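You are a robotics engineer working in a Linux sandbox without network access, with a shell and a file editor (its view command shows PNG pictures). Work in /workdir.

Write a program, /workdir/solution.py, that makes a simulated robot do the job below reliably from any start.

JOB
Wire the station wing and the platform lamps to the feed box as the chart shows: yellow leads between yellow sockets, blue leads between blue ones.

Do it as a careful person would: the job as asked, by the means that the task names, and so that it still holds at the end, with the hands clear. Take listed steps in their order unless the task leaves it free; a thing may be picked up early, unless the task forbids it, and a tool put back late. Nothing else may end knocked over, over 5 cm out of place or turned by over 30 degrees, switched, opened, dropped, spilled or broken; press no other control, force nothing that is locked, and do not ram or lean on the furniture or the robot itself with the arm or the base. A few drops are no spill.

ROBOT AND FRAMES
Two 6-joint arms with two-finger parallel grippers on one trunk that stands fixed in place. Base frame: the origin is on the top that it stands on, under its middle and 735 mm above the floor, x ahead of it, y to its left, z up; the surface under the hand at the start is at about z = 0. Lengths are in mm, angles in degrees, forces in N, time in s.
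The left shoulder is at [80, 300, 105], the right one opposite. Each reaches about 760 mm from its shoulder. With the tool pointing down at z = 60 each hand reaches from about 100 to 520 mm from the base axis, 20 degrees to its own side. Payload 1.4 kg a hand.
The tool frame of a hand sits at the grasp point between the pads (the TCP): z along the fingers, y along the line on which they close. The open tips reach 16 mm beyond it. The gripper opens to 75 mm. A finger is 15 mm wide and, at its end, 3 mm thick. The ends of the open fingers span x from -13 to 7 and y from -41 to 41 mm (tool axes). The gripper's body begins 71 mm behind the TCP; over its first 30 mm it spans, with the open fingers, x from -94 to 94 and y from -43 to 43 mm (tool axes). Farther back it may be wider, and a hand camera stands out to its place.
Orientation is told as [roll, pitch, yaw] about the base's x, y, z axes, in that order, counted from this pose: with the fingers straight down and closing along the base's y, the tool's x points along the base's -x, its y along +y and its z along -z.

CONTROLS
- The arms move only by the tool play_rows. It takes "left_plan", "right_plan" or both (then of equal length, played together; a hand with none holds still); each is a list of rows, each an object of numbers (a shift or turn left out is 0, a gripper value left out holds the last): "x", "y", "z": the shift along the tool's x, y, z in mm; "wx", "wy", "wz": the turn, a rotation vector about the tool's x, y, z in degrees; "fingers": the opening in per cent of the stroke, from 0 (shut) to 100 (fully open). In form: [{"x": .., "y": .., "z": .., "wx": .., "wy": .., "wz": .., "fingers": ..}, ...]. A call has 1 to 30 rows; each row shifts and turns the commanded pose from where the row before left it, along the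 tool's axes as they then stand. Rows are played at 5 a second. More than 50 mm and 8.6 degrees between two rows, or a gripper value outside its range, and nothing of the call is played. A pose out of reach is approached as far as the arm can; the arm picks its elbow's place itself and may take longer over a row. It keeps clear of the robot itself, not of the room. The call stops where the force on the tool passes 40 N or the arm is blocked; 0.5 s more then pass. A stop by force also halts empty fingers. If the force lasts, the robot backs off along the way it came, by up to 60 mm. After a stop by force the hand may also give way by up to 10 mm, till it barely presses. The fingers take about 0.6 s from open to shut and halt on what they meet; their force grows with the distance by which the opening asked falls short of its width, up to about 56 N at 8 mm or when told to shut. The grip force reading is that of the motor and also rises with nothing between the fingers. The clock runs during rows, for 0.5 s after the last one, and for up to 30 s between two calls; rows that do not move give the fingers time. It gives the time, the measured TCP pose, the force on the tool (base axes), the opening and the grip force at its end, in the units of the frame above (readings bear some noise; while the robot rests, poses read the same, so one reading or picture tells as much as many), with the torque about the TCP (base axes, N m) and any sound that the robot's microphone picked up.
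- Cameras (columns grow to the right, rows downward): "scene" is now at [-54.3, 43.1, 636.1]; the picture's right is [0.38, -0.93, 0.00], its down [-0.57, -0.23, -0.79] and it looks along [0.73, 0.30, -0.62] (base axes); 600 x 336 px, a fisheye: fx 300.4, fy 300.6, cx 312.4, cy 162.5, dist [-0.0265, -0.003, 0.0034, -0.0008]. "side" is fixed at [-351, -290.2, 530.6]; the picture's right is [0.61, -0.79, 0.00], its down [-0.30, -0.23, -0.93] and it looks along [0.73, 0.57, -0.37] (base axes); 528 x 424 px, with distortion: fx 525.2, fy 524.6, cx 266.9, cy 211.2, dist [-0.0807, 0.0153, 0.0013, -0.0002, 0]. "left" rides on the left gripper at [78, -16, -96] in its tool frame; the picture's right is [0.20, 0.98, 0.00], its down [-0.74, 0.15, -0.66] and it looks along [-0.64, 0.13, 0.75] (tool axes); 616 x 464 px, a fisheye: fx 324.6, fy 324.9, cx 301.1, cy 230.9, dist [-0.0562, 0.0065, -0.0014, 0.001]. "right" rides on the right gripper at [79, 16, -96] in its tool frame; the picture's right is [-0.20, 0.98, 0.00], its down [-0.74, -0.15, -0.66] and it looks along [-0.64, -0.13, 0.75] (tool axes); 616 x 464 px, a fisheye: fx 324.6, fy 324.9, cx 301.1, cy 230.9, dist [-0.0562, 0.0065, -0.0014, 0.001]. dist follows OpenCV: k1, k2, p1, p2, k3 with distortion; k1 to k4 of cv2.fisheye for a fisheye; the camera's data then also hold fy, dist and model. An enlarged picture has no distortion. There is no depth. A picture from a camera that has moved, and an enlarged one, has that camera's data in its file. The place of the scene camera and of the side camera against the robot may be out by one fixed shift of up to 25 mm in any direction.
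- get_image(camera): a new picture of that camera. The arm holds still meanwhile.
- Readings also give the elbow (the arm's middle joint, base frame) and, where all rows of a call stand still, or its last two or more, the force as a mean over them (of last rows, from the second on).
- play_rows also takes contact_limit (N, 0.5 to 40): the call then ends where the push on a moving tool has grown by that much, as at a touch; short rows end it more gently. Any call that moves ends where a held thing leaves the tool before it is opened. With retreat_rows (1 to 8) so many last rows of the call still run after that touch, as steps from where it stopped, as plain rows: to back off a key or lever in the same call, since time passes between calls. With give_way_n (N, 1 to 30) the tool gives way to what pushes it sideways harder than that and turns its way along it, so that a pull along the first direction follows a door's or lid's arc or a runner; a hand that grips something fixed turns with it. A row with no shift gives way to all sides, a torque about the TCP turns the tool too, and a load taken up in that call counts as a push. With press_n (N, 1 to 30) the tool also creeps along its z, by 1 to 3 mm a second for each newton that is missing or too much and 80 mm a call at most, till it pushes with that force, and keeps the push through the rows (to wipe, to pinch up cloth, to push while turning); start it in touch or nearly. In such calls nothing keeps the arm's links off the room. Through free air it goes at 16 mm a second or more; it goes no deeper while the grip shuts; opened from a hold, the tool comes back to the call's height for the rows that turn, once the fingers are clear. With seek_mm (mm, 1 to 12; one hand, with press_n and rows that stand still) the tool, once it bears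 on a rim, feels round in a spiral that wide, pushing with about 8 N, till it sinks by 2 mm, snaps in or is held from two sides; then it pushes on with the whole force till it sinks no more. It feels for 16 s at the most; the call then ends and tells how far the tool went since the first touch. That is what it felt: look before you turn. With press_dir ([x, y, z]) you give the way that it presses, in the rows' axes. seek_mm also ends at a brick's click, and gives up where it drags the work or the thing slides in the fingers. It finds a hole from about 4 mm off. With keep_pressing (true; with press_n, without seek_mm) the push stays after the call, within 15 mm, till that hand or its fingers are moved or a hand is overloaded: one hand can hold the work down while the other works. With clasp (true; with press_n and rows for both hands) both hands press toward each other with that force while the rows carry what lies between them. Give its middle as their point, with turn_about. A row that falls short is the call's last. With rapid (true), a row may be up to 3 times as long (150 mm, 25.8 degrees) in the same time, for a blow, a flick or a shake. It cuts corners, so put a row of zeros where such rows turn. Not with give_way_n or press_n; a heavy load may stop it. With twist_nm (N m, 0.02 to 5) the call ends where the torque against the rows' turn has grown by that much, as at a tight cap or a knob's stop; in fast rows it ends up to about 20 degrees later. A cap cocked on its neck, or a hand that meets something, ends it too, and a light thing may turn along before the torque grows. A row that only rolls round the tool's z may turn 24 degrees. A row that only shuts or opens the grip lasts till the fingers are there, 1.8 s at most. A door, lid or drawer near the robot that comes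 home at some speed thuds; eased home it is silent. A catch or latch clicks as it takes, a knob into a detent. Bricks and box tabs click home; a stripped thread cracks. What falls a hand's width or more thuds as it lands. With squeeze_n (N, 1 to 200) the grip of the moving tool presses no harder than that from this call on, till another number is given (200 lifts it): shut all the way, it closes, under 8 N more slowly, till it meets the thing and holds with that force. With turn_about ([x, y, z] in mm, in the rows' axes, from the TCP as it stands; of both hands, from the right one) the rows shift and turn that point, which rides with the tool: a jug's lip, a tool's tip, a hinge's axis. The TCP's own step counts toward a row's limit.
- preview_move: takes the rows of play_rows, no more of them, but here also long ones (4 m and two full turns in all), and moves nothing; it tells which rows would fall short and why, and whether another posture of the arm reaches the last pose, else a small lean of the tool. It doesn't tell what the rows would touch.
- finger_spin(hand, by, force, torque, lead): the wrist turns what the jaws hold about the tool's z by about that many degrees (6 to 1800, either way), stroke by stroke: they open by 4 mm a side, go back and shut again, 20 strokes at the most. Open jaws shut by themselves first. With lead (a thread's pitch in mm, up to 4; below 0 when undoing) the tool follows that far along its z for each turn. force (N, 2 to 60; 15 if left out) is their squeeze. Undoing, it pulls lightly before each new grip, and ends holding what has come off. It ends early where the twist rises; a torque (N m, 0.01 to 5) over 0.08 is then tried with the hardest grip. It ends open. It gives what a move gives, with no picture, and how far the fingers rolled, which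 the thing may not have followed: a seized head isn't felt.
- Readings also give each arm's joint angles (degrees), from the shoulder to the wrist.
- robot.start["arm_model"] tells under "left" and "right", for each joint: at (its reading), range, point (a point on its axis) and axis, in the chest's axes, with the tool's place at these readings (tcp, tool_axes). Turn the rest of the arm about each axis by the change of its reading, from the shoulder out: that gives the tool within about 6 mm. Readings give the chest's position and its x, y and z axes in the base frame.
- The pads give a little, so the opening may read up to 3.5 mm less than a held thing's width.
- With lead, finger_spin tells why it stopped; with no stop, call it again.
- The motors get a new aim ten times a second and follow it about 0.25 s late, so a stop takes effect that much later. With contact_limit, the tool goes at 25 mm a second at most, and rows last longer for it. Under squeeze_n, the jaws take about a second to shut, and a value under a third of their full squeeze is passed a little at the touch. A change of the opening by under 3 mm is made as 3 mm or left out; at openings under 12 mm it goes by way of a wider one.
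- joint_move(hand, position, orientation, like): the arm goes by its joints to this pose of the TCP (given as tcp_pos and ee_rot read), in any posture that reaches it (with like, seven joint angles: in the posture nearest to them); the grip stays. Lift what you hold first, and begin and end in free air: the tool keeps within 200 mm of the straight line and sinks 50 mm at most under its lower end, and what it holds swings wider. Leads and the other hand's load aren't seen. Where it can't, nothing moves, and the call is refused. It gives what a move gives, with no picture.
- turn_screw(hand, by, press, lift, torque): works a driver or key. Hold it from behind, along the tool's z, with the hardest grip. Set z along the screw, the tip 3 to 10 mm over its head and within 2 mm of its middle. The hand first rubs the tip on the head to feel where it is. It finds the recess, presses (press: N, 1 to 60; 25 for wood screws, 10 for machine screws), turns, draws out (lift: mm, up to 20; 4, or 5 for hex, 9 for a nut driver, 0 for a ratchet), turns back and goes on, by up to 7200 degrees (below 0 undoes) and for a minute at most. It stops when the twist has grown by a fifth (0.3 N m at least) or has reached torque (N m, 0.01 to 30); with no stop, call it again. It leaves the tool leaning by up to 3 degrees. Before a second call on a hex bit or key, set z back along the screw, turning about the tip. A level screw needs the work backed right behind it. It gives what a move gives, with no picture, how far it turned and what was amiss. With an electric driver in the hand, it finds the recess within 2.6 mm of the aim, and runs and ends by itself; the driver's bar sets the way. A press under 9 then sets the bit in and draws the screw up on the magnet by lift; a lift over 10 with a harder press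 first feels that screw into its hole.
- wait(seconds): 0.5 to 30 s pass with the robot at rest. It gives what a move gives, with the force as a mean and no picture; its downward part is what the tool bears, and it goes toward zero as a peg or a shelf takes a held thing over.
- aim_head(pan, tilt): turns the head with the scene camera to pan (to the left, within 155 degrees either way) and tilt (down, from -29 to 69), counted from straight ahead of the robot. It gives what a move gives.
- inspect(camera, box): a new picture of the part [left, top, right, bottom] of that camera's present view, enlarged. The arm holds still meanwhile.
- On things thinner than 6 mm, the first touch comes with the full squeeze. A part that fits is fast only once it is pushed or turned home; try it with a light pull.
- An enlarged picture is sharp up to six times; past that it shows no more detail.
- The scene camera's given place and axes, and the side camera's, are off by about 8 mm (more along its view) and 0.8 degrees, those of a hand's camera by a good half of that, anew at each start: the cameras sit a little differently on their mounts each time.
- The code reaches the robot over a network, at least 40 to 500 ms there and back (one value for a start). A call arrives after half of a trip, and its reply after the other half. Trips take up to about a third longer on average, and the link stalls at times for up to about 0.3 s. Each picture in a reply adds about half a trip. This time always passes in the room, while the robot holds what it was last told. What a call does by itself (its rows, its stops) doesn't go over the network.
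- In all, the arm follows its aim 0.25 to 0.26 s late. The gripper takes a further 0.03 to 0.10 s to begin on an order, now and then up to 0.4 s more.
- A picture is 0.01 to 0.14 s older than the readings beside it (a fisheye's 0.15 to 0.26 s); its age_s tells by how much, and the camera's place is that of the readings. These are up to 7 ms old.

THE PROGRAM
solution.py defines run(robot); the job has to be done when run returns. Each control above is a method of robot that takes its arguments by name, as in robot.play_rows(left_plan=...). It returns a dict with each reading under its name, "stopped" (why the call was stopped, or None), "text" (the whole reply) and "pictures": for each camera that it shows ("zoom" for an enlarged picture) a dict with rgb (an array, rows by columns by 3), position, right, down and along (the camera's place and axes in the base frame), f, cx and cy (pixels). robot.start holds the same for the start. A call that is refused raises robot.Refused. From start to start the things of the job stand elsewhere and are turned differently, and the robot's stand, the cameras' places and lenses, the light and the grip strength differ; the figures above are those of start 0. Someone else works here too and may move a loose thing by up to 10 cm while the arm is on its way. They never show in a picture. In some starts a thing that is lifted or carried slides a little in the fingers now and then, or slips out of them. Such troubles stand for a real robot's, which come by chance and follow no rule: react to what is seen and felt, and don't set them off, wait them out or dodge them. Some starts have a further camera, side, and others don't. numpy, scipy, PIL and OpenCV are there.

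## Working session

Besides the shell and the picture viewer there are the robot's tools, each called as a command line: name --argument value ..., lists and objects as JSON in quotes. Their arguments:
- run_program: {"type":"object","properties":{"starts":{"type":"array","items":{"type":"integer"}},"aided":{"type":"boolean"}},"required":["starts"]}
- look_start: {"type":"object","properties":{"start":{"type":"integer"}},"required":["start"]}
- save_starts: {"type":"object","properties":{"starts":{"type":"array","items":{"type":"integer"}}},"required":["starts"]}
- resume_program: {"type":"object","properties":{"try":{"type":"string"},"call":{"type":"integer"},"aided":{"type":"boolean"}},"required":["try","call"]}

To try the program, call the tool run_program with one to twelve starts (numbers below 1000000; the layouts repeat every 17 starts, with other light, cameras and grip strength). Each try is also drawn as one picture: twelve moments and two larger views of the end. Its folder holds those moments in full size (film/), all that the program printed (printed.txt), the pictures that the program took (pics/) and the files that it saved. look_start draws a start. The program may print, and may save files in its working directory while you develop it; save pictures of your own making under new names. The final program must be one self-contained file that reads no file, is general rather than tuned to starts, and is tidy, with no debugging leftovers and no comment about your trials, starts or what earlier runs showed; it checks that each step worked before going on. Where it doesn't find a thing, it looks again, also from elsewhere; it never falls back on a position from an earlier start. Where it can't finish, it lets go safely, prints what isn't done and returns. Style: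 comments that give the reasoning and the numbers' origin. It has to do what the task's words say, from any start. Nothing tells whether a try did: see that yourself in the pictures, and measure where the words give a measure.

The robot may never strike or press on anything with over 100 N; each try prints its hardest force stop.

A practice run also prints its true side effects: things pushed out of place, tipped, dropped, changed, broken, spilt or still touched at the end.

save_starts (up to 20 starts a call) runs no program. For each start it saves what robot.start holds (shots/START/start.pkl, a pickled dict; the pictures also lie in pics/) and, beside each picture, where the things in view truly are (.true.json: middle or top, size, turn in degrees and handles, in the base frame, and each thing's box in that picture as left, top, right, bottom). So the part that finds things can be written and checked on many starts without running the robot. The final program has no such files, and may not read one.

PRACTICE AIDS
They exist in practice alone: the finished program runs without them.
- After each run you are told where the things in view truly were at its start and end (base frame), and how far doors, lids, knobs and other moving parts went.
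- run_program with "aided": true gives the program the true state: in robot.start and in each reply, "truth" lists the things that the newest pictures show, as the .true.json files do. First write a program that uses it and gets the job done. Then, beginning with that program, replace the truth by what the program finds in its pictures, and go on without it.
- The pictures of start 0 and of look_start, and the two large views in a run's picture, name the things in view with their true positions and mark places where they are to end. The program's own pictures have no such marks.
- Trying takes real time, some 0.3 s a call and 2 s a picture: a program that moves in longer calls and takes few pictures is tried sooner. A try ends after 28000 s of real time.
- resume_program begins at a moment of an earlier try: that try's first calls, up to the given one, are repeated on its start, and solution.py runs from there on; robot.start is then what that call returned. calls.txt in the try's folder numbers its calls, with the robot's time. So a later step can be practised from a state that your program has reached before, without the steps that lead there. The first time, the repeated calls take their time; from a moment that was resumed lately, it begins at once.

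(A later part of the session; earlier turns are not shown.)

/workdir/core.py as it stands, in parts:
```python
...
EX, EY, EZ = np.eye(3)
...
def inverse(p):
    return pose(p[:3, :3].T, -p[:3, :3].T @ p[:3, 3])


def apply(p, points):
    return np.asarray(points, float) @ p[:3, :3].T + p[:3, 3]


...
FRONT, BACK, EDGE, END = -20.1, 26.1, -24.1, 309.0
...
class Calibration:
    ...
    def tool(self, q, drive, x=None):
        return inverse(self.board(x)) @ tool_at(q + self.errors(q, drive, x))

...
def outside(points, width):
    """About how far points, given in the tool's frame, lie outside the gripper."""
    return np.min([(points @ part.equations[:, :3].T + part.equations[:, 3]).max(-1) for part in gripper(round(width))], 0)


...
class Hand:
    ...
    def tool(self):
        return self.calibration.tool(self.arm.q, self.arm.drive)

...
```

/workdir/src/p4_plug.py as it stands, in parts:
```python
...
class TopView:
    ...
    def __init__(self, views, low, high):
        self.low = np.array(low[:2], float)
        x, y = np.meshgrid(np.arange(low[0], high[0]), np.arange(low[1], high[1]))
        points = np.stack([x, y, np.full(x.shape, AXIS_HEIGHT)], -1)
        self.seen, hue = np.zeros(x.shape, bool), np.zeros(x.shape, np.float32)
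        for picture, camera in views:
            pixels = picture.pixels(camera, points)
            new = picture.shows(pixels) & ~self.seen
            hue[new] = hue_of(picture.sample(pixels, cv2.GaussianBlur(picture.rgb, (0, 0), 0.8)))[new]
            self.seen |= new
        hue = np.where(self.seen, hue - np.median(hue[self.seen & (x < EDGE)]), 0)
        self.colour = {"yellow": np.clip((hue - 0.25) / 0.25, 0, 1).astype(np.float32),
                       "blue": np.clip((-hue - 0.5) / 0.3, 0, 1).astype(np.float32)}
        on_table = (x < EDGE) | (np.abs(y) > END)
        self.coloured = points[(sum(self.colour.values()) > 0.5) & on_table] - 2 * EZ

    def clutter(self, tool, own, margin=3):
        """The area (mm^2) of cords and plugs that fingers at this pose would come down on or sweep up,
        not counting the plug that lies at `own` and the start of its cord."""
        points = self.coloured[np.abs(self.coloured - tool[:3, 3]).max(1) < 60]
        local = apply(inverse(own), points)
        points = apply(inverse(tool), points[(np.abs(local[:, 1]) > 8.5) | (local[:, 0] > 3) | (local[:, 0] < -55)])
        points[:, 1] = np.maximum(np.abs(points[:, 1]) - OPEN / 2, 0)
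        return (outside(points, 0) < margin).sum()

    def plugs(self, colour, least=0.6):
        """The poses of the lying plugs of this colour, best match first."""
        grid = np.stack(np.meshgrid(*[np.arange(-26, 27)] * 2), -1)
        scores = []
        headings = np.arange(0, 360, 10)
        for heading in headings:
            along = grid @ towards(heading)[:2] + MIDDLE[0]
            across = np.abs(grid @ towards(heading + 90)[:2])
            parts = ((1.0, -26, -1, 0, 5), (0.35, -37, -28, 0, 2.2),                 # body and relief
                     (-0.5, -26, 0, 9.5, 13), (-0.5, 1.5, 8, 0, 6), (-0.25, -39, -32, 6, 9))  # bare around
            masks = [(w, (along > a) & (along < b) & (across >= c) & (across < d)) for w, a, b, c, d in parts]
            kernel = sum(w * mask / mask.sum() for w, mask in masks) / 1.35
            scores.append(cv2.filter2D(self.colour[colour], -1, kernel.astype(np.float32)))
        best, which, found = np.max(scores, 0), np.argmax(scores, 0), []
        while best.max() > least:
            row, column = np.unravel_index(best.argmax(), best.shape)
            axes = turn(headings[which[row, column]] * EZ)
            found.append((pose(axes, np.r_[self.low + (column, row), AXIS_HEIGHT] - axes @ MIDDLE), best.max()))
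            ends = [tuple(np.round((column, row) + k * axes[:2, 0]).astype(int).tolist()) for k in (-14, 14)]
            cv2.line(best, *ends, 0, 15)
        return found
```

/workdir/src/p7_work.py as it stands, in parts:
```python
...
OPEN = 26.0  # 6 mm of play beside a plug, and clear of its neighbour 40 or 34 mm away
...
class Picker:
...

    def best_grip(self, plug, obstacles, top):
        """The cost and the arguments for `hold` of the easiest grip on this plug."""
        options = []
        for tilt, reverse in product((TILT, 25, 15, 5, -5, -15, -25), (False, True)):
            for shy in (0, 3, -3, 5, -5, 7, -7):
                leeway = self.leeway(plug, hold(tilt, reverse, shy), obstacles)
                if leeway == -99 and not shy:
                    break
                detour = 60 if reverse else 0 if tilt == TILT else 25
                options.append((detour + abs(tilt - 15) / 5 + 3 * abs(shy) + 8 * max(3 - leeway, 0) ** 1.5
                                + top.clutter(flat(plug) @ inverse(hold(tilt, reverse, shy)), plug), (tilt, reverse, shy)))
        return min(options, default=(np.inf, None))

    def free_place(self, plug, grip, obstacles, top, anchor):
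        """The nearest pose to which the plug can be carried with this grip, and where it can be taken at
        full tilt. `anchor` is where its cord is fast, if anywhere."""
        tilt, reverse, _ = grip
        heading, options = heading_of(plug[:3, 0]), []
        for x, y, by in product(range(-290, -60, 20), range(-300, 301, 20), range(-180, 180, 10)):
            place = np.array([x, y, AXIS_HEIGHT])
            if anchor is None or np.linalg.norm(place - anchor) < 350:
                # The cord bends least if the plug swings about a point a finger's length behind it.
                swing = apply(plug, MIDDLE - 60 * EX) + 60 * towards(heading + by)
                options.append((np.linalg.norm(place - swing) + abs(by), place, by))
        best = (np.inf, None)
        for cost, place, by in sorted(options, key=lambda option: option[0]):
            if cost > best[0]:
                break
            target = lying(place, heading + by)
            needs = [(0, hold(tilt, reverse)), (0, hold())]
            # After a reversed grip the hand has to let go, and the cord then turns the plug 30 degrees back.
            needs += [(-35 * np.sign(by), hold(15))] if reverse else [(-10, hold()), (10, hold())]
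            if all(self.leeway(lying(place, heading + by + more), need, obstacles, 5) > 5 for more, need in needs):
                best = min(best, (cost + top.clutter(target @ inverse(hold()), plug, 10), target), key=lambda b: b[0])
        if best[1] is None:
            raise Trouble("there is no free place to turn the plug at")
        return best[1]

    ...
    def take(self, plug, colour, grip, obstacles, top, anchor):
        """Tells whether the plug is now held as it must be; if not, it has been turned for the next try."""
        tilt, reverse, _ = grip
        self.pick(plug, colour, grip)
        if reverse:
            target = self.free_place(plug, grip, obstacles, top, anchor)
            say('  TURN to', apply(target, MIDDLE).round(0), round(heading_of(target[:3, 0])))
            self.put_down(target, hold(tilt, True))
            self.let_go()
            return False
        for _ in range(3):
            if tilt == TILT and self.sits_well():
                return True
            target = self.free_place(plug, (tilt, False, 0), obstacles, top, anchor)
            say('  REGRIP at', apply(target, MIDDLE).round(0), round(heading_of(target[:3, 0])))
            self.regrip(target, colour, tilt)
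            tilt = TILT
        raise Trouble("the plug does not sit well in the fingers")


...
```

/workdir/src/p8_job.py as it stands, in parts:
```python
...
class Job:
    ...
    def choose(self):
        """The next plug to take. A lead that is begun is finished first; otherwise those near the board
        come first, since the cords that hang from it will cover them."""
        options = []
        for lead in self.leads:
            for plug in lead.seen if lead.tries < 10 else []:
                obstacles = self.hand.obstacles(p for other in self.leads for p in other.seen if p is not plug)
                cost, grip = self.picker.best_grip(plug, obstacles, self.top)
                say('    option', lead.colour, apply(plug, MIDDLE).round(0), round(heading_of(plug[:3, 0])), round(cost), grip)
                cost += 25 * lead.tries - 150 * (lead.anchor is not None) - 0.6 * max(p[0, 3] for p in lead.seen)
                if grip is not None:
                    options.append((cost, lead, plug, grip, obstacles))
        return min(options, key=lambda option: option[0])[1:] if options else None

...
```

```bash
cd /workdir && python3 - <<'E'
s=open('src/p4_plug.py').read()
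s=s.replace("""        self.coloured = points[(sum(self.colour.values()) > 0.5) & on_table] - 2 * EZ
""","""        self.cells = {colour: points[(strength > 0.5) & on_table] - 2 * EZ for colour, strength in self.colour.items()}
""")
a=s.index("    def clutter("); b=s.index("    def plugs(")
s=s[:a]+'''    def clutter(self, tool, own, colour, margin=3):
        """The area (mm^2) of cords and plugs that fingers at this pose would come down on or sweep up,
        not counting the plug of this colour that lies at `own` and the start of its cord."""
        area = 0
        for kind, points in self.cells.items():
            points = points[np.abs(points - tool[:3, 3]).max(1) < 60]
            local = apply(inverse(own), points)
            foreign = (np.abs(local[:, 1]) > 8.5) | (local[:, 0] > 3) | (local[:, 0] < -55) | (kind != colour)
            points = apply(inverse(tool), points[foreign])
            points[:, 1] = np.maximum(np.abs(points[:, 1]) - OPEN / 2, 0)
            area += (outside(points, 0) < margin).sum()
        return area

'''+s[b:]
open('src/p4_plug.py','w').write(s)
s=open('src/p7_work.py').read()
s=s.replace("def best_grip(self, plug, obstacles, top)","def best_grip(self, plug, colour, obstacles, top)").replace("shy)), plug), (tilt","shy)), plug, colour), (tilt")
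s=s.replace("def free_place(self, plug, grip,","def free_place(self, plug, colour, grip,").replace("plug, 10), target)","plug, colour, 10), target)")
s=s.replace("self.free_place(plug, ","self.free_place(plug, colour, ").replace("5, -5, 7, -7)","5, -5, 7, -7, 9, -9)")
open('src/p7_work.py','w').write(s)
s=open('src/p8_job.py').read()
s=s.replace("best_grip(plug, ","best_grip(plug, lead.colour, ").replace("free_place(plug, ","free_place(plug, lead.colour, ")
open('src/p8_job.py','w').write(s)
E
python3 build.py src/x_common.py; cat > brief.sh <<'E'
#!/bin/bash
# brief.sh RUNDIR...
for d in "$@"; do echo "== $d"; grep -E "^PLUG|TURN|REGRIP|TROUBLE|STOPPED|SOCKET|PUSHED|INSERTED|NOTE" $d/log.txt | sed -e 's/  */ /g' | cut -c1-150 | awk '/^PLUG/{printf "\n"} {printf "%s |", $0} END{print ""}'; tail -3 $d/printed.txt; done
E
chmod +x brief.sh
```

```text
(no output)
```

run_program --starts '[19,21,24,25]'

```text
start 19: the program ran to its end; ended at 686 s after 678 calls; force stops 0; side effects: none; picture: runs/015_start19/film.png
truly, at the start (base frame, mm): yellow lead middle [517.0, 452.0, 2.0]; yellow plug middle [386.0, 371.0, 6.0], turned 129.0 degrees; yellow plug middle [411.0, 340.0, 6.0], turned 129.0 degrees; yellow lead middle [258.0, 97.0, 2.0]; yellow plug middle [358.0, 215.0, 6.0], turned 132.0 degrees; yellow plug middle [385.0, 185.0, 6.0], turned 132.0 degrees; blue lead middle [575.0, 396.0, 2.0]; blue plug middle [449.0, 311.0, 6.0], turned 123.0 degrees; blue plug middle [471.0, 277.0, 6.0], turned 123.0 degrees; blue lead middle [117.0, 154.0, 2.0]; blue plug middle [253.0, 227.0, 6.0], turned 111.0 degrees; blue plug middle [267.0, 190.0, 6.0], turned 111.0 degrees; scatter jar middle [543.0, -168.0, 396.0], turned -147.0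 degrees; wiring chart middle [641.0, 22.0, 133.0], turned -136.0 degrees; model goods van middle [556.0, -153.0, 527.0], turned 43.0 degrees; scatter jar middle [618.0, -93.0, 396.0], turned -138.0 degrees
truly, at the end (base frame, mm): yellow lead middle [517.0, 452.0, 2.0]; yellow plug middle [386.0, 371.0, 6.0], turned 129.0 degrees; yellow plug middle [411.0, 340.0, 6.0], turned 129.0 degrees; yellow lead middle [367.0, 103.0, 42.0]; yellow plug middle [349.0, 50.0, 53.0], turned -136.0 degrees; yellow plug middle [328.0, 189.0, 8.0], turned -82.0 degrees; blue lead middle [575.0, 396.0, 2.0]; blue plug middle [449.0, 311.0, 6.0], turned 123.0 degrees; blue plug middle [471.0, 277.0, 6.0], turned 123.0 degrees; blue lead middle [117.0, 154.0, 2.0]; blue plug middle [253.0, 227.0, 6.0], turned 111.0 degrees; blue plug middle [267.0, 190.0, 6.0], turned 111.0 degrees; scatter jar middle [543.0, -168.0, 396.0], turned -147.0 degrees; model goods van middle [556.0, -153.0, 527.0], turned 43.0 degrees; scatter jar middle [618.0, -93.0, 396.0], turned -138.0 degrees
  return _methods._mean(a, axis=axis, dtype=dtype,
  ret = ret.dtype.type(ret / rcount)
[2, 2, 2, 1]

start 21: the program ran to its end; ended at 1088 s after 901 calls; force stops 0; side effects: none; picture: runs/015_start21/film.png
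truly, at the start (base frame, mm): yellow lead middle [261.0, 655.0, 2.0]; yellow plug middle [225.0, 504.0, 6.0], turned 174.0 degrees; yellow plug middle [265.0, 500.0, 6.0], turned 174.0 degrees; yellow lead middle [347.0, 164.0, 2.0]; yellow plug middle [333.0, 308.0, 6.0], turned -163.0 degrees; yellow plug middle [372.0, 319.0, 6.0], turned -163.0 degrees; blue lead middle [350.0, 573.0, 2.0]; blue plug middle [339.0, 439.0, 6.0], turned 149.0 degrees; blue plug middle [352.0, 418.0, 6.0], turned 142.0 degrees; blue lead middle [205.0, 195.0, 2.0]; blue plug middle [198.0, 349.0, 6.0], turned 175.0 degrees; blue plug middle [237.0, 346.0, 6.0], turned 175.0 degrees
truly, at the end (base frame, mm): yellow lead middle [398.0, 493.0, 62.0]; yellow plug middle [411.0, 319.0, 57.0], turned 91.0 degrees; yellow plug middle [411.0, 612.0, 52.0], turned 92.0 degrees; yellow lead middle [384.0, 309.0, 45.0]; yellow plug middle [411.0, 182.0, 53.0], turned -101.0 degrees; yellow plug middle [411.0, 475.0, 52.0], turned -94.0 degrees; blue lead middle [400.0, 457.0, 60.0]; blue plug middle [411.0, 578.0, 52.0], turned 90.0 degrees; blue plug middle [411.0, 285.0, 52.0], turned 84.0 degrees; blue lead middle [383.0, 274.0, 52.0]; blue plug middle [411.0, 148.0, 52.0], turned -94.0 degrees; blue plug middle [411.0, 441.0, 52.0], turned -93.0 degrees; scatter jar middle [703.0, 271.0, 396.0], turned -93.0 degrees; scatter jar middle [703.0, 377.0, 396.0], turned -84.0 degrees; model goods van middle [702.0, 323.0, 527.0], turned 90.0 degrees; scatter jar middle [703.0, 165.0, 396.0], turned -102.0 degrees
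[0, 0, 0, 0]

start 24: the program ran to its end; ended at 709 s after 571 calls; force stops 0; side effects: none; picture: runs/015_start24/film.png
truly, at the start (base frame, mm): yellow lead middle [250.0, 306.0, 2.0]; yellow plug middle [179.0, 169.0, 6.0], turned 160.0 degrees; yellow plug middle [216.0, 156.0, 6.0], turned 160.0 degrees; yellow lead middle [338.0, -89.0, 2.0]; yellow plug middle [299.0, 50.0, 6.0], turned -153.0 degrees; yellow plug middle [335.0, 69.0, 6.0], turned -153.0 degrees; blue lead middle [341.0, 318.0, 2.0]; blue plug middle [287.0, 173.0, 6.0], turned 167.0 degrees; blue plug middle [326.0, 164.0, 6.0], turned 167.0 degrees; blue lead middle [128.0, -75.0, 2.0]; blue plug middle [197.0, 63.0, 6.0], turned 146.0 degrees; blue plug middle [230.0, 40.0, 6.0], turned 146.0 degrees; wiring chart middle [635.0, 29.0, 133.0], turned -90.0 degrees; scatter jar middle [703.0, 265.0, 396.0], turned -102.0 degrees; scatter jar middle [703.0, 371.0, 396.0], turned -93.0 degrees; scatter jar middle [703.0, 159.0, 396.0], turned -75.0 degrees
truly, at the end (base frame, mm): yellow lead middle [397.0, 199.0, 63.0]; yellow plug middle [411.0, 19.0, 53.0], turned 91.0 degrees; yellow plug middle [411.0, 312.0, 56.0], turned 90.0 degrees; yellow lead middle [396.0, 10.0, 56.0]; yellow plug middle [411.0, -118.0, 52.0], turned -89.0 degrees; yellow plug middle [411.0, 175.0, 52.0], turned -90.0 degrees; blue lead middle [405.0, 151.0, 58.0]; blue plug middle [411.0, 278.0, 56.0], turned 91.0 degrees; blue plug middle [411.0, -15.0, 52.0], turned 92.0 degrees; blue lead middle [395.0, -25.0, 56.0]; blue plug middle [411.0, -152.0, 52.0], turned -96.0 degrees; blue plug middle [411.0, 141.0, 54.0], turned -89.0 degrees; scatter jar middle [703.0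, 265.0, 396.0], turned -102.0 degrees; model goods van middle [702.0, 299.0, 527.0], turned 88.0 degrees; scatter jar middle [703.0, -135.0, 396.0], turned -102.0 degrees; scatter jar middle [703.0, 371.0, 396.0], turned -93.0 degrees
[0, 0, 0, 0]

start 25: the program crashed; ended at 498 s after 340 calls; force stops 0; side effects: blue lead is still touched; picture: runs/015_start25/film.png
truly, at the start (base frame, mm): yellow lead middle [539.0, 557.0, 2.0]; yellow plug middle [456.0, 427.0, 6.0], turned 155.0 degrees; yellow plug middle [492.0, 410.0, 6.0], turned 155.0 degrees; yellow lead middle [280.0, 104.0, 2.0]; yellow plug middle [385.0, 218.0, 6.0], turned 130.0 degrees; yellow plug middle [411.0, 188.0, 6.0], turned 130.0 degrees; blue lead middle [571.0, 401.0, 2.0]; blue plug middle [446.0, 310.0, 6.0], turned 133.0 degrees; blue plug middle [473.0, 281.0, 6.0], turned 133.0 degrees; blue lead middle [203.0, 208.0, 2.0]; blue plug middle [304.0, 325.0, 6.0], turned 132.0 degrees; blue plug middle [331.0, 295.0, 6.0], turned 132.0 degrees; scatter jar middle [543.0, -168.0, 396.0], turned -147.0 degrees; wiring chart middle [648.0, 31.0, 133.0], turned -135.0 degrees; model goods van middle [556.0, -153.0, 527.0], turned 43.0 degrees; scatter jar middle [618.0, -93.0, 396.0], turned -138.0 degrees
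truly, at the end (base frame, mm): yellow lead middle [539.0, 557.0, 2.0]; yellow plug middle [456.0, 427.0, 6.0], turned 155.0 degrees; yellow plug middle [492.0, 410.0, 6.0], turned 155.0 degrees; yellow lead middle [302.0, 47.0, 26.0]; yellow plug middle [349.0, 50.0, 56.0], turned -136.0 degrees; yellow plug middle [411.0, 187.0, 6.0], turned 134.0 degrees; blue lead middle [571.0, 401.0, 2.0]; blue plug middle [446.0, 310.0, 6.0], turned 133.0 degrees; blue plug middle [474.0, 281.0, 6.0], turned 134.0 degrees; blue lead middle [203.0, 208.0, 2.0]; blue plug middle [304.0, 325.0, 6.0], turned 132.0 degrees; blue plug middle [331.0, 295.0, 6.0], turned 132.0 degrees; scatter jar middle [543.0, -168.0, 396.0], turned -147.0 degrees; wiring chart middle [648.0, 31.0, 133.0], turned -135.0 degrees; model goods van middle [556.0, -153.0, 527.0], turned 43.0 degrees; scatter jar middle [618.0, -93.0, 396.0], turned -138.0 degrees
5, in <module>
  File "solution.py", line 1324, in run
    job.work()
    ~~~~~~~~^^
  File "solution.py", line 1309, in work
    if self.picker.take(plug, lead.colour, grip, obstacles, self.top, lead.anchor):
       ~~~~~~~~~~~~~~~~^^^^^^^^^^^^^^^^^^^^^^^^^^^^^^^^^^^^^^^^^^^^^^^^^^^^^^^^^^^
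  File "solution.py", line 1068, in take
    self.pick(plug, colour, grip)
    ~~~~~~~~~^^^^^^^^^^^^^^^^^^^^
  File "solution.py", line 1007, in pick
    plug, goal = self.settle(plug, colour, hold(*grip), 15, (4, 2.5 - abs(shy) / 5, 4), arm.q)
                 ~~~~~~~~~~~^^^^^^^^^^^^^^^^^^^^^^^^^^^^^^^^^^^^^^^^^^^^^^^^^^^^^^^^^^^^^^^^^^
  File "solution.py", line 985, in settle
    plug = self.see_lying([plug], colour)
  File "solution.py", line 955, in see_lying
    best = max(best, fit_plug(close, camera, start, colour, (8, 5, 10, 5, 5, 4), self.hand.past_fingers),
                     ~~~~~~~~^^^^^^^^^^^^^^^^^^^^^^^^^^^^^^^^^^^^^^^^^^^^^^^^^^^^^^^^^^^^^^^^^^^^^^^^^^^
  File "solution.py", line 579, in fit_plug
    x, _, share, _ = fit_edges([picture], lambda eye: edges_from(eye, creases),
                     ~~~~~~~~~^^^^^^^^^^^^^^^^^^^^^^^^^^^^^^^^^^^^^^^^^^^^^^^^^
                               lambda x: inverse(placed(x)) @ camera, spread, [max(int(r), 3) for r in reaches])
                               ^^^^^^^^^^^^^^^^^^^^^^^^^^^^^^^^^^^^^^^^^^^^^^^^^^^^^^^^^^^^^^^^^^^^^^^^^^^^^^^^^
  File "solution.py", line 256, in fit_edges
    found, normal, seen, good = edges.find(picture, camera, reach)
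                                ~~~~~~~~~~^^^^^^^^^^^^^^^^^^^^^^^^
  File "solution.py", line 194, in find
    colours = sum(picture.sample(line + k * aside) for k in (-1, 0, 1)) / 3
              ~~~^^^^^^^^^^^^^^^^^^^^^^^^^^^^^^^^^^^^^^^^^^^^^^^^^^^^^^
  File "solution.py", line 194, in <genexpr>
    colours = sum(picture.sample(line + k * aside) for k in (-1, 0, 1)) / 3
                  ~~~~~~~~~~~~~~^^^^^^^^^^^^^^^^^^
  File "solution.py", line 127, in sample
    return cv2.remap(self.rgb if image is None else image, grid[..., 0], grid[..., 1],
           ~~~~~~~~~^^^^^^^^^^^^^^^^^^^^^^^^^^^^^^^^^^^^^^^^^^^^^^^^^^^^^^^^^^^^^^^^^^
                     cv2.INTER_LINEAR, borderMode=cv2.BORDER_REPLICATE)
                     ^^^^^^^^^^^^^^^^^^^^^^^^^^^^^^^^^^^^^^^^^^^^^^^^^^
cv2.error: OpenCV(4.12.0) /io/opencv/modules/imgproc/src/imgwarp.cpp:1703: error: (-215:Assertion failed) !_map1.empty() in function 'remap'
```

```bash
cd /workdir; ./brief.sh runs/015*
```

```text
== runs/015_start19

PLUG yellow PLATFORM [-110. -79. 6.] 88 (34.0, False, 0) 25.0 | SOCKET [ 0. -197.8 40. ] 0 | PUSHED 33 10.1 | INSERTED depth 10.1 96.5 |
PLUG yellow PLATFORM [-69. -81. 5.] 93 (34.0, False, -5) 100.1 | SOCKET [ 0. 94.95 40. ] 0 |TROUBLE the socket is not clearly seen |
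PLUG yellow PLATFORM [-113. -117. 5.] 79 (34.0, False, -3) 177.4 |TROUBLE the plug is not clearly seen |
PLUG yellow PLATFORM [-113. -117. 6.] 79 (34.0, False, -3) 190.8 |TROUBLE the plug is not clearly seen |
PLUG blue STATION WING [-113. 59. 6.] -102 (15, False, 0) 205.3 |TROUBLE the fingers do not come to rest beside the plug |
PLUG yellow PLATFORM [-113. -117. 5.] 78 (34.0, False, -3) 249.6 |TROUBLE the plug is not clearly seen |
PLUG yellow PLATFORM [-113. -117. 6.] 78 (34.0, False, -3) 262.9 |TROUBLE the plug is not clearly seen |
PLUG yellow PLATFORM [-113. -117. 5.] 79 (34.0, False, -3) 275.2 |TROUBLE the plug is not clearly seen |
PLUG yellow PLATFORM [-113. -117. 6.] 79 (34.0, False, -3) 288.0 |TROUBLE the plug is not clearly seen |
PLUG blue PLATFORM [-158. -160. 6.] 66 (34.0, False, 0) 300.7 |TROUBLE the plug is not clearly seen |
PLUG blue STATION WING [-113. 59. 6.] -102 (15, False, 0) 313.2 |TROUBLE the plug is not clearly seen |
PLUG yellow PLATFORM [-113. -116. 6.] 78 (34.0, False, -3) 324.9 |TROUBLE the plug is not clearly seen |
PLUG blue PLATFORM [-158. -160. 6.] 66 (34.0, False, 0) 337.7 |TROUBLE the plug is not clearly seen |
PLUG blue STATION WING [-113. 59. 6.] -102 (15, False, 0) 350.9 |TROUBLE the plug is not clearly seen |
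PLUG yellow STATION WING [-161. 52. 6.] -96 (15, False, 0) 362.1 |TROUBLE the plug is not clearly seen |
PLUG yellow PLATFORM [-113. -117. 5.] 79 (34.0, False, -3) 373.5 |TROUBLE the plug is not clearly seen |
PLUG blue PLATFORM [-158. -160. 6.] 66 (34.0, False, 0) 386.4 |TROUBLE the plug is not clearly seen |
PLUG blue STATION WING [-113. 59. 6.] -102 (15, False, 0) 398.9 |TROUBLE the plug is not clearly seen |
PLUG yellow STATION WING [-161. 53. 6.] -96 (15, False, 0) 410.4 |TROUBLE the plug is not clearly seen |
PLUG yellow PLATFORM [-113. -116. 5.] 78 (34.0, False, -3) 422.1 |TROUBLE the plug is not clearly seen |
PLUG blue PLATFORM [-158. -160. 6.] 66 (34.0, False, 0) 436.4 |TROUBLE the plug is not clearly seen |
PLUG blue STATION WING [-113. 59. 6.] -102 (15, False, 0) 448.5 |TROUBLE the plug is not clearly seen |
PLUG yellow STATION WING [-161. 53. 6.] -96 (15, False, 0) 460.0 |TROUBLE the plug is not clearly seen |
PLUG blue PLATFORM [-158. -160. 6.] 66 (34.0, False, 0) 471.8 |TROUBLE the plug is not clearly seen |
PLUG blue STATION WING [-113. 59. 6.] -102 (15, False, 0) 483.9 |TROUBLE the plug is not clearly seen |
PLUG yellow STATION WING [-161. 53. 6.] -96 (15, False, 0) 495.2 |TROUBLE the plug is not clearly seen |
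PLUG blue PLATFORM [-158. -160. 6.] 66 (34.0, False, 0) 506.6 |TROUBLE the plug is not clearly seen |
PLUG blue STATION WING [-113. 59. 6.] -102 (15, False, 0) 519.0 |TROUBLE the plug is not clearly seen |
PLUG yellow STATION WING [-161. 52. 6.] -96 (15, False, 0) 530.7 |TROUBLE the plug is not clearly seen |
PLUG blue PLATFORM [-158. -160. 6.] 66 (34.0, False, 0) 541.9 |TROUBLE the plug is not clearly seen |
PLUG blue STATION WING [-113. 59. 6.] -102 (15, False, 0) 554.0 |TROUBLE the plug is not clearly seen |
PLUG yellow STATION WING [-161. 53. 6.] -96 (15, False, 0) 565.6 |TROUBLE the plug is not clearly seen |
PLUG blue PLATFORM [-158. -160. 6.] 66 (34.0, False, 0) 576.8 |TROUBLE the plug is not clearly seen |
PLUG blue STATION WING [-113. 59. 6.] -102 (15, False, 0) 589.2 |TROUBLE the plug is not clearly seen |
PLUG yellow STATION WING [-161. 53. 6.] -96 (15, False, 0) 600.3 |TROUBLE the plug is not clearly seen |
PLUG blue PLATFORM [-158. -160. 6.] 66 (34.0, False, 0) 611.4 |TROUBLE the plug is not clearly seen |
PLUG blue STATION WING [-113. 59. 6.] -102 (15, False, 0) 624.0 |TROUBLE the plug is not clearly seen |
PLUG yellow STATION WING [-161. 53. 6.] -96 (15, False, 0) 635.2 |TROUBLE the plug is not clearly seen |
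PLUG blue PLATFORM [-158. -160. 6.] 66 (34.0, False, 0) 646.8 |TROUBLE the plug is not clearly seen |
PLUG yellow STATION WING [-161. 52. 6.] -96 (15, False, 0) 658.8 |TROUBLE the plug is not clearly seen |
PLUG yellow STATION WING [-161. 52. 6.] -96 (15, False, 0) 669.6 |TROUBLE the plug is not clearly seen |
numpy/_core/_methods.py:144: RuntimeWarning: invalid value encountered in divide
  ret = ret.dtype.type(ret / rcount)
[2, 2, 2, 1]
== runs/015_start21

PLUG yellow PLATFORM [-77. -75. 5.] 106 (15, False, 0) 30.0 | REGRIP at [-130. -80. 6.] 106 | SOCKET [ 0. -197.8 40. ] 0 |STOPPED stopped in row 5 (left hand): the arm was blocked; the commanded pose is now the measured one 91.3 [ 0.1 7. 8.4 28.6 -5.4 -0.8] [3.6, -1.1, -0 | PUSHED 29 11.9 | INSERTED depth 11.9 97.4 |
PLUG yellow PLATFORM [-39. -65. 6.] 104 (-25, False, -7) 101.0 | REGRIP at [-110. -60. 6.] 104 |TROUBLE the fingers do not come to rest beside the plug |
PLUG yellow PLATFORM [-112. -62. 5.] 114 (34.0, False, 0) 151.3 | SOCKET [ 0. 94.95 40. ] 0 | PUSHED 25 13.1 | INSERTED depth 13.1 206.9 |
PLUG blue STATION WING [-71. 61. 6.] -121 (5, False, 3) 210.5 | REGRIP at [-150. 0. 6.] -121 | SOCKET [ 0. 197.8 40. ] 0 | PUSHED 25 14.2 | INSERTED depth 14.2 290.9 |
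PLUG blue STATION WING [-57. 35. 6.] -134 (-25, False, 0) 294.7 | REGRIP at [-70. 40. 6.] -84 |TROUBLE the plug is not clearly seen |
PLUG blue STATION WING [-77. 37. 6.] -109 (5, False, 0) 340.0 | REGRIP at [-130. 0. 6.] -109 |TROUBLE the plug is not clearly seen |
PLUG blue STATION WING [-141. 5. 6.] -131 (15, False, 0) 384.3 | REGRIP at [-130. -40. 6.] -101 |TROUBLE the plug is not clearly seen |
PLUG blue STATION WING [-136. -34. 6.] -120 (34.0, False, -3) 429.5 |TROUBLE the fingers do not come to rest beside the plug |
PLUG blue STATION WING [-133. -33. 6.] -128 (15, False, 0) 466.2 | REGRIP at [-130. -60. 6.] -108 |TROUBLE the plug is not clearly seen |
PLUG blue STATION WING [-129. -47. 6.] -126 (15, False, 0) 507.3 | REGRIP at [-130. -80. 6.] -106 |TROUBLE the plug is not clearly seen |
PLUG blue PLATFORM [-214. -34. 5.] 86 (34.0, False, 0) 547.9 | SOCKET [ 0. -231.8 40. ] 0 | PUSHED 25 13.9 | INSERTED depth 13.9 604.2 |
PLUG blue PLATFORM [-174. -39. 5.] 113 (15, False, 0) 607.9 | REGRIP at [-210. -60. 6.] 113 | REGRIP at [-210. -60. 6.] 113 | REGRIP at [-210. -60. 6.] 113 |TROUBLE the fingers do not come to rest beside the plug |
PLUG blue PLATFORM [-207. -60. 5.] 121 (34.0, False, 0) 687.2 | REGRIP at [-210. -20. 6.] 121 | REGRIP at [-210. -20. 6.] 121 | REGRIP at [-210. -20. 6.] 121 |TROUBLE the plug does not sit well in the fingers |
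PLUG blue PLATFORM [-203. -19. 5.] 119 (34.0, False, 0) 768.3 | SOCKET [ 0. 60.95 40. ] 0 | PUSHED 20 14.2 | INSERTED depth 14.2 824.6 |
PLUG blue STATION WING [-112. -67. 6.] -123 (15, False, 0) 828.0 | REGRIP at [-150. -100. 6.] -123 | SOCKET [ 0. -94.95 40. ] 0 | PUSHED 25 14.0 | INSERTED depth 14.0 891.6 |
PLUG yellow STATION WING [-146. 122. 6.] -96 (15, False, 0) 895.2 | REGRIP at [-110. 100. 6.] -76 | SOCKET [ 0. 231.8 40. ] 0 | PUSHED 25 14.3 | INSERTED depth 14.3 973.4 |
PLUG yellow STATION WING [-185. 125. 6.] -130 (15, False, 0) 977.4 | REGRIP at [-230. 100. 6.] -130 |TROUBLE the fingers do not come to rest beside the plug |
PLUG yellow STATION WING [-240. 105. 6.] -128 (34.0, False, 0) 1021.8 | SOCKET [ 0. -60.95 40. ] 0 | PUSHED 20 6.3 | INSERTED depth 6.3 1079.0 |
[0, 0, 0, 0]
== runs/015_start24

PLUG blue STATION WING [-123. 95. 6.] -103 (34.0, False, 0) 27.1 | SOCKET [ 0. 197.8 40. ] 0 |STOPPED stopped in row 5 (left hand): the arm was blocked; the commanded pose is now the measured one 81.6 [ 0.2 6.9 8.6 31.3 -1. -0.2] [-2.3, 0.4, 3. | PUSHED 29 9.9 | INSERTED depth 9.9 88.0 |
PLUG blue STATION WING [-85. 86. 5.] -103 (15, False, 0) 91.6 | REGRIP at [-110. 60. 6.] -103 | SOCKET [ 0. -94.95 40. ] 0 | PUSHED 20 13.9 | INSERTED depth 13.9 164.6 |
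PLUG yellow PLATFORM [-111. -33. 6.] 118 (5, False, 0) 168.6 | REGRIP at [-170. -120. 6.] -152 |TROUBLE the plug is not clearly seen |
PLUG yellow PLATFORM [-181. -122. 6.] -161 (34.0, False, 0) 212.0 | SOCKET [ 0. -197.8 40. ] 0 | PUSHED 14 14.1 | INSERTED depth 14.1 258.9 |
PLUG yellow PLATFORM [-75. -15. 5.] 116 (-5, False, 0) 263.5 | REGRIP at [-70. 20. 6.] 66 |TROUBLE the plug is not clearly seen |
PLUG yellow PLATFORM [-75. 7. 5.] 98 (15, False, 0) 307.9 | REGRIP at [-70. 40. 6.] 68 | SOCKET [ 0. 94.95 40. ] 0 | PUSHED 20 13.9 | INSERTED depth 13.9 376.0 |
PLUG blue PLATFORM [-216. -20. 5.] 56 (34.0, False, 0) 379.6 | SOCKET [ 0. -231.8 40. ] -5 | PUSHED 14 14.0 | INSERTED depth 14.0 432.0 |
PLUG blue PLATFORM [-179. -46. 5.] 116 (15, False, 0) 436.8 | REGRIP at [-110. -20. 6.] 56 |TROUBLE the plug is not clearly seen |
PLUG blue PLATFORM [-117. -19. 5.] 87 (15, False, 0) 482.5 | REGRIP at [-90. 20. 6.] 67 | SOCKET [ 0. 60.95 40. ] 0 |STOPPED stopped in row 5 (left hand): the arm was blocked; the commanded pose is now the measured one 556.3 [ 0.2 7.4 8.3 27.7 -8.4 -1.6] [-1.2, -1.2, | PUSHED 29 11.9 | INSERTED depth 11.9 562.5 |
PLUG yellow STATION WING [-194. 78. 6.] -110 (34.0, False, 0) 566.1 | SOCKET [ 0. 231.8 40. ] 0 |STOPPED stopped in row 4 (left hand): the arm was blocked; the commanded pose is now the measured one 618.2 [ 0.2 6.9 9.1 30.5 0.5 1.3] [2.9, -0.9, -1 | PUSHED 29 9.7 | INSERTED depth 9.7 624.4 |
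PLUG yellow STATION WING [-232. 97. 6.] -134 (34.0, False, 0) 628.0 | SOCKET [ 0. -60.95 40. ] 0 |STOPPED stopped in row 5 (left hand): the arm was blocked; the commanded pose is now the measured one 694.5 [ 0.2 9.1 8. 21.8 -12.3 -1.5] [-0.9, -0.8, | PUSHED 29 12.0 | INSERTED depth 12.0 700.8 |
[0, 0, 0, 0]
== runs/015_start25

PLUG yellow PLATFORM [-94. -57. 5.] 85 (34.0, False, 0) 27.8 | SOCKET [ 0. -197.8 40. ] 0 | PUSHED 33 9.5 | INSERTED depth 9.5 94.2 |
PLUG yellow PLATFORM [-54. -61. 6.] 89 (15, False, 0) 98.0 |TROUBLE the fingers do not come to rest beside the plug |
PLUG yellow PLATFORM [-54. -61. 6.] 90 (15, False, 0) 140.3 |TROUBLE the fingers do not come to rest beside the plug |
PLUG yellow PLATFORM [-54. -61. 5.] 90 (15, False, 0) 183.0 |TROUBLE the fingers do not come to rest beside the plug |
PLUG yellow PLATFORM [-54. -61. 5.] 90 (15, False, 0) 226.4 |TROUBLE the fingers do not come to rest beside the plug |
PLUG yellow PLATFORM [-54. -61. 5.] 89 (15, False, 0) 269.6 |TROUBLE the fingers do not come to rest beside the plug |
PLUG yellow PLATFORM [-54. -61. 5.] 90 (15, False, 0) 312.6 |TROUBLE the plug is not clearly seen |
PLUG yellow PLATFORM [-54. -61. 5.] 90 (15, False, 0) 327.8 |TROUBLE the plug is not clearly seen |
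PLUG yellow PLATFORM [-54. -61. 5.] 90 (15, False, 0) 343.2 |TROUBLE the plug is not clearly seen |
PLUG blue STATION WING [-116. 57. 6.] -92 (15, False, 0) 358.4 |TROUBLE the plug is not clearly seen |
PLUG blue STATION WING [-116. 56. 6.] -92 (15, False, 0) 375.1 |TROUBLE the plug is not clearly seen |
PLUG yellow PLATFORM [-54. -61. 5.] 89 (15, False, 0) 392.1 |TROUBLE the plug is not clearly seen |
PLUG blue STATION WING [-76. 55. 6.] -92 (15, False, 0) 409.9 |TROUBLE the plug is not clearly seen |
PLUG yellow PLATFORM [-54. -61. 5.] 90 (15, False, 0) 423.5 |TROUBLE the plug is not clearly seen |
PLUG blue PLATFORM [-187. -41. 6.] 87 (34.0, False, 0) 440.7 |TROUBLE the plug is not clearly seen |
PLUG yellow STATION WING [-154. 159. 6.] -70 (5, False, 0) 457.2 |
                     ^^^^^^^^^^^^^^^^^^^^^^^^^^^^^^^^^^^^^^^^^^^^^^^^^^
cv2.error: OpenCV(4.12.0) /io/opencv/modules/imgproc/src/imgwarp.cpp:1703: error: (-215:Assertion failed) !_map1.empty() in function 'remap'
```

```bash
cd /workdir; grep -v -E "option|survey|#" runs/015_start25/log.txt | sed -n 8,100p | cut -c1-130
```

```text
  -1.92  -0.37]
PLUG yellow PLATFORM [-94. -57.   5.] 85 (34.0, False, 0) 27.8
  look 0 [ 0.3 -0.2  0.  -2.4  0.3 -1.4] 0.58 209
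  lying [-92.8 -57.    5.1] 85 [-0.  0.] 0.87
  lying [-92.5 -57.4   4.6] 85 [-0.  0.] 0.85
  settle 15 [0.3 0.4 0.2]
  lying [-92.4 -56.7   4.7] 85 [0. 0.] 0.78
  settle 4 [-0.4  2.   0.4]
  grip 11.7 54.8
  held [1. 0. 0.] [ 0.6 -0.5  1.2] 0.78 11.7
  SOCKET [   0.  -197.8   40. ] 0
  look 0 [ 0.2  0.1 -0.1  0.9  0.2  0.3] 0.99 386
  held [1. 0. 0.] [ 1.  -0.6  0.4] 0.86 11.7
  held [1. 0. 0.] [ 0.9 -0.5  0.4] 0.83 11.7
  socket tip [0.5 0.5 8.7] lean [0.2 0.1] 0.9 364 [0.3, 1.0, 0.8]
  held [1. 0. 0.] [ 1.  -0.5  0.5] 0.83 11.7
  socket tip [-1.8  0.8  1.1] lean [0.3 0. ] 0.84 350 [-0.3, 0.8, 0.6]
  held [1. 0. 0.] [ 1.  -0.5  0.3] 0.83 11.7
  socket tip [-0.2 -0.6  4.6] lean [ 0.1 -0.1] 0.88 356 [1.0, 0.3, 1.6]
  held [1. 0. 0.] [ 1.  -0.5  0.4] 0.8 11.7
  socket tip [ 0.3  0.2 -3.1] lean [ 0.4 -0.3] 0.84 350 [1.0, -0.5, 4.1]
  held [ 1. -0.  0.] [ 0.9 -0.5  0.7] 0.8 11.7
  socket tip [-0.3  0.2 -4.2] lean [ 1.  -0.2] 0.79 324 [2.3, 0.0, 6.3]
  held [1. 0. 0.] [ 0.9 -0.6  0.6] 0.79 11.7
  socket tip [-0.2  0.2 -8.1] lean [ 1.3 -0.2] 0.74 307 [1.3, -1.9, 9.9]
  held [1. 0. 0.] [ 1.  -0.5  0.4] 0.78 11.7
  socket tip [-0.1  0.2 -8.6] lean [ 1.4 -0.1] 0.75 309 [5.5, -4.7, 12.9]
  held [1. 0. 0.] [ 0.9 -0.5  0.4] 0.8 11.7
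  socket tip [-0.1  0.2 -9.3] lean [ 1.3 -0.1] 0.75 310 [5.8, -5.3, 16.8]
  held [1. 0. 0.] [ 0.9 -0.5  0.4] 0.8 11.7
  socket tip [-0.1  0.2 -9.4] lean [ 1.2 -0.2] 0.74 307 [3.6, -4.1, 17.7]
  held [1. 0. 0.] [ 0.9 -0.6  0.4] 0.8 11.7
  socket tip [-0.1  0.2 -9.5] lean [ 1.3 -0.1] 0.75 308 [5.0, -4.4, 17.5]
  PUSHED 33 9.5
  INSERTED depth 9.5 94.2
PLUG yellow PLATFORM [-54. -61.   6.] 89 (15, False, 0) 98.0
  look 0 [-0.  -0.1 -0.  -1.2 -0.  -0.6] 0.91 306
  lying [-52.7 -60.3   4.9] 89 [-0.  0.] 0.89
  lying [-52.4 -60.6   4.6] 89 [-0.  0.] 0.9
  settle 15 [  3.6 -35.3  49.2]
  lying [-54.2 -61.4   3. ] 89 [-0.  1.] 0.83
  settle 15 [  1.2 -26.4  24.3]
  lying [-55.1 -61.5   2.1] 89 [-0.  1.] 0.84
  settle 15 [  1.4 -26.6  24. ]
  lying [-58.1 -61.8  -0.3] 89 [-0.  1.] 0.84
  settle 15 [  1.3 -26.7  23.5]
  lying [-59.5 -62.3  -4.3] 89 [-1.  2.] 0.84
  settle 15 [  1.3 -26.9  22.9]
TROUBLE the fingers do not come to rest beside the plug
PLUG yellow PLATFORM [-54. -61.   6.] 90 (15, False, 0) 140.3
  look 0 [-0.  -0.1 -0.  -0.7  0.1 -0.2] 0.91 307
  lying [-52.7 -60.    4.6] 89 [-0.  0.] 0.88
  lying [-52.7 -60.4   5. ] 89 [-0.  0.] 0.9
  settle 15 [  4.8 -36.   50.2]
  lying [-54.2 -61.3   3.3] 89 [-0.  1.] 0.82
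  settle 15 [  2.  -25.1  24. ]
  lying [-55.4 -61.7   2.2] 89 [-0.  1.] 0.83
  settle 15 [  2.1 -25.1  23.9]
  lying [-57.9 -61.7  -0.1] 89 [-1.  1.] 0.82
  settle 15 [  2.1 -25.3  23.4]
  lying [-59.3 -62.6  -4.5] 89 [-1.  2.] 0.82
  settle 15 [  2.4 -25.8  23.3]
TROUBLE the fingers do not come to rest beside the plug
PLUG yellow PLATFORM [-54. -61.   5.] 90 (15, False, 0) 183.0
  look 0 [-0.  -0.1  0.  -0.8 -0.  -0. ] 0.89 297
  lying [-51.9 -60.1   5.1] 89 [-0. -0.] 0.89
  lying [-52.5 -60.5   4.3] 89 [-0.  0.] 0.91
  settle 15 [  5.2 -35.7  50.6]
  lying [-54.3 -61.7   3. ] 89 [-0.  1.] 0.84
  settle 15 [  2.6 -25.8  24.1]
  lying [-55.4 -61.6   2.1] 89 [-0.  1.] 0.84
  settle 15 [  1.9 -25.7  23.7]
  lying [-57.9 -62.4   0. ] 89 [-1.  1.] 0.82
  settle 15 [  2.  -25.9  23.4]
  lying [-59.5 -62.4  -4.3] 89 [-1.  2.] 0.82
  settle 15 [  2.  -26.2  23. ]
TROUBLE the fingers do not come to rest beside the plug
PLUG yellow PLATFORM [-54. -61.   5.] 90 (15, False, 0) 226.4
  look 0 [-0.  -0.1 -0.  -0.4  0.1 -0.2] 0.91 308
  lying [-52.8 -60.5   4.7] 89 [-0.  0.] 0.88
  lying [-52.5 -60.6   4.6] 89 [-0.  0.] 0.9
  settle 15 [  4.4 -34.8  49.6]
  lying [-54.6 -61.6   3.2] 89 [-0.  1.] 0.83
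  settle 15 [  1.8 -24.9  24.3]
  lying [-55.2 -61.7   2.2] 89 [-0.  1.] 0.84
  settle 15 [  1.9 -24.8  23.9]
  lying [-58.  -62.2  -0.3] 89 [-1.  1.] 0.83
  settle 15 [  1.7 -24.9  23.5]
  lying [-59.5 -62.4  -4.4] 89 [-1.  2.] 0.86
  settle 15 [  2.1 -25.3  23. ]
TROUBLE the fingers do not come to rest beside the plug
PLUG yellow PLATFORM [-54. -61.   5.] 89 (15, False, 0) 269.6
  look 0 [-0.  -0.   0.1 -0.2 -0.2  0.1] 0.91 305
```

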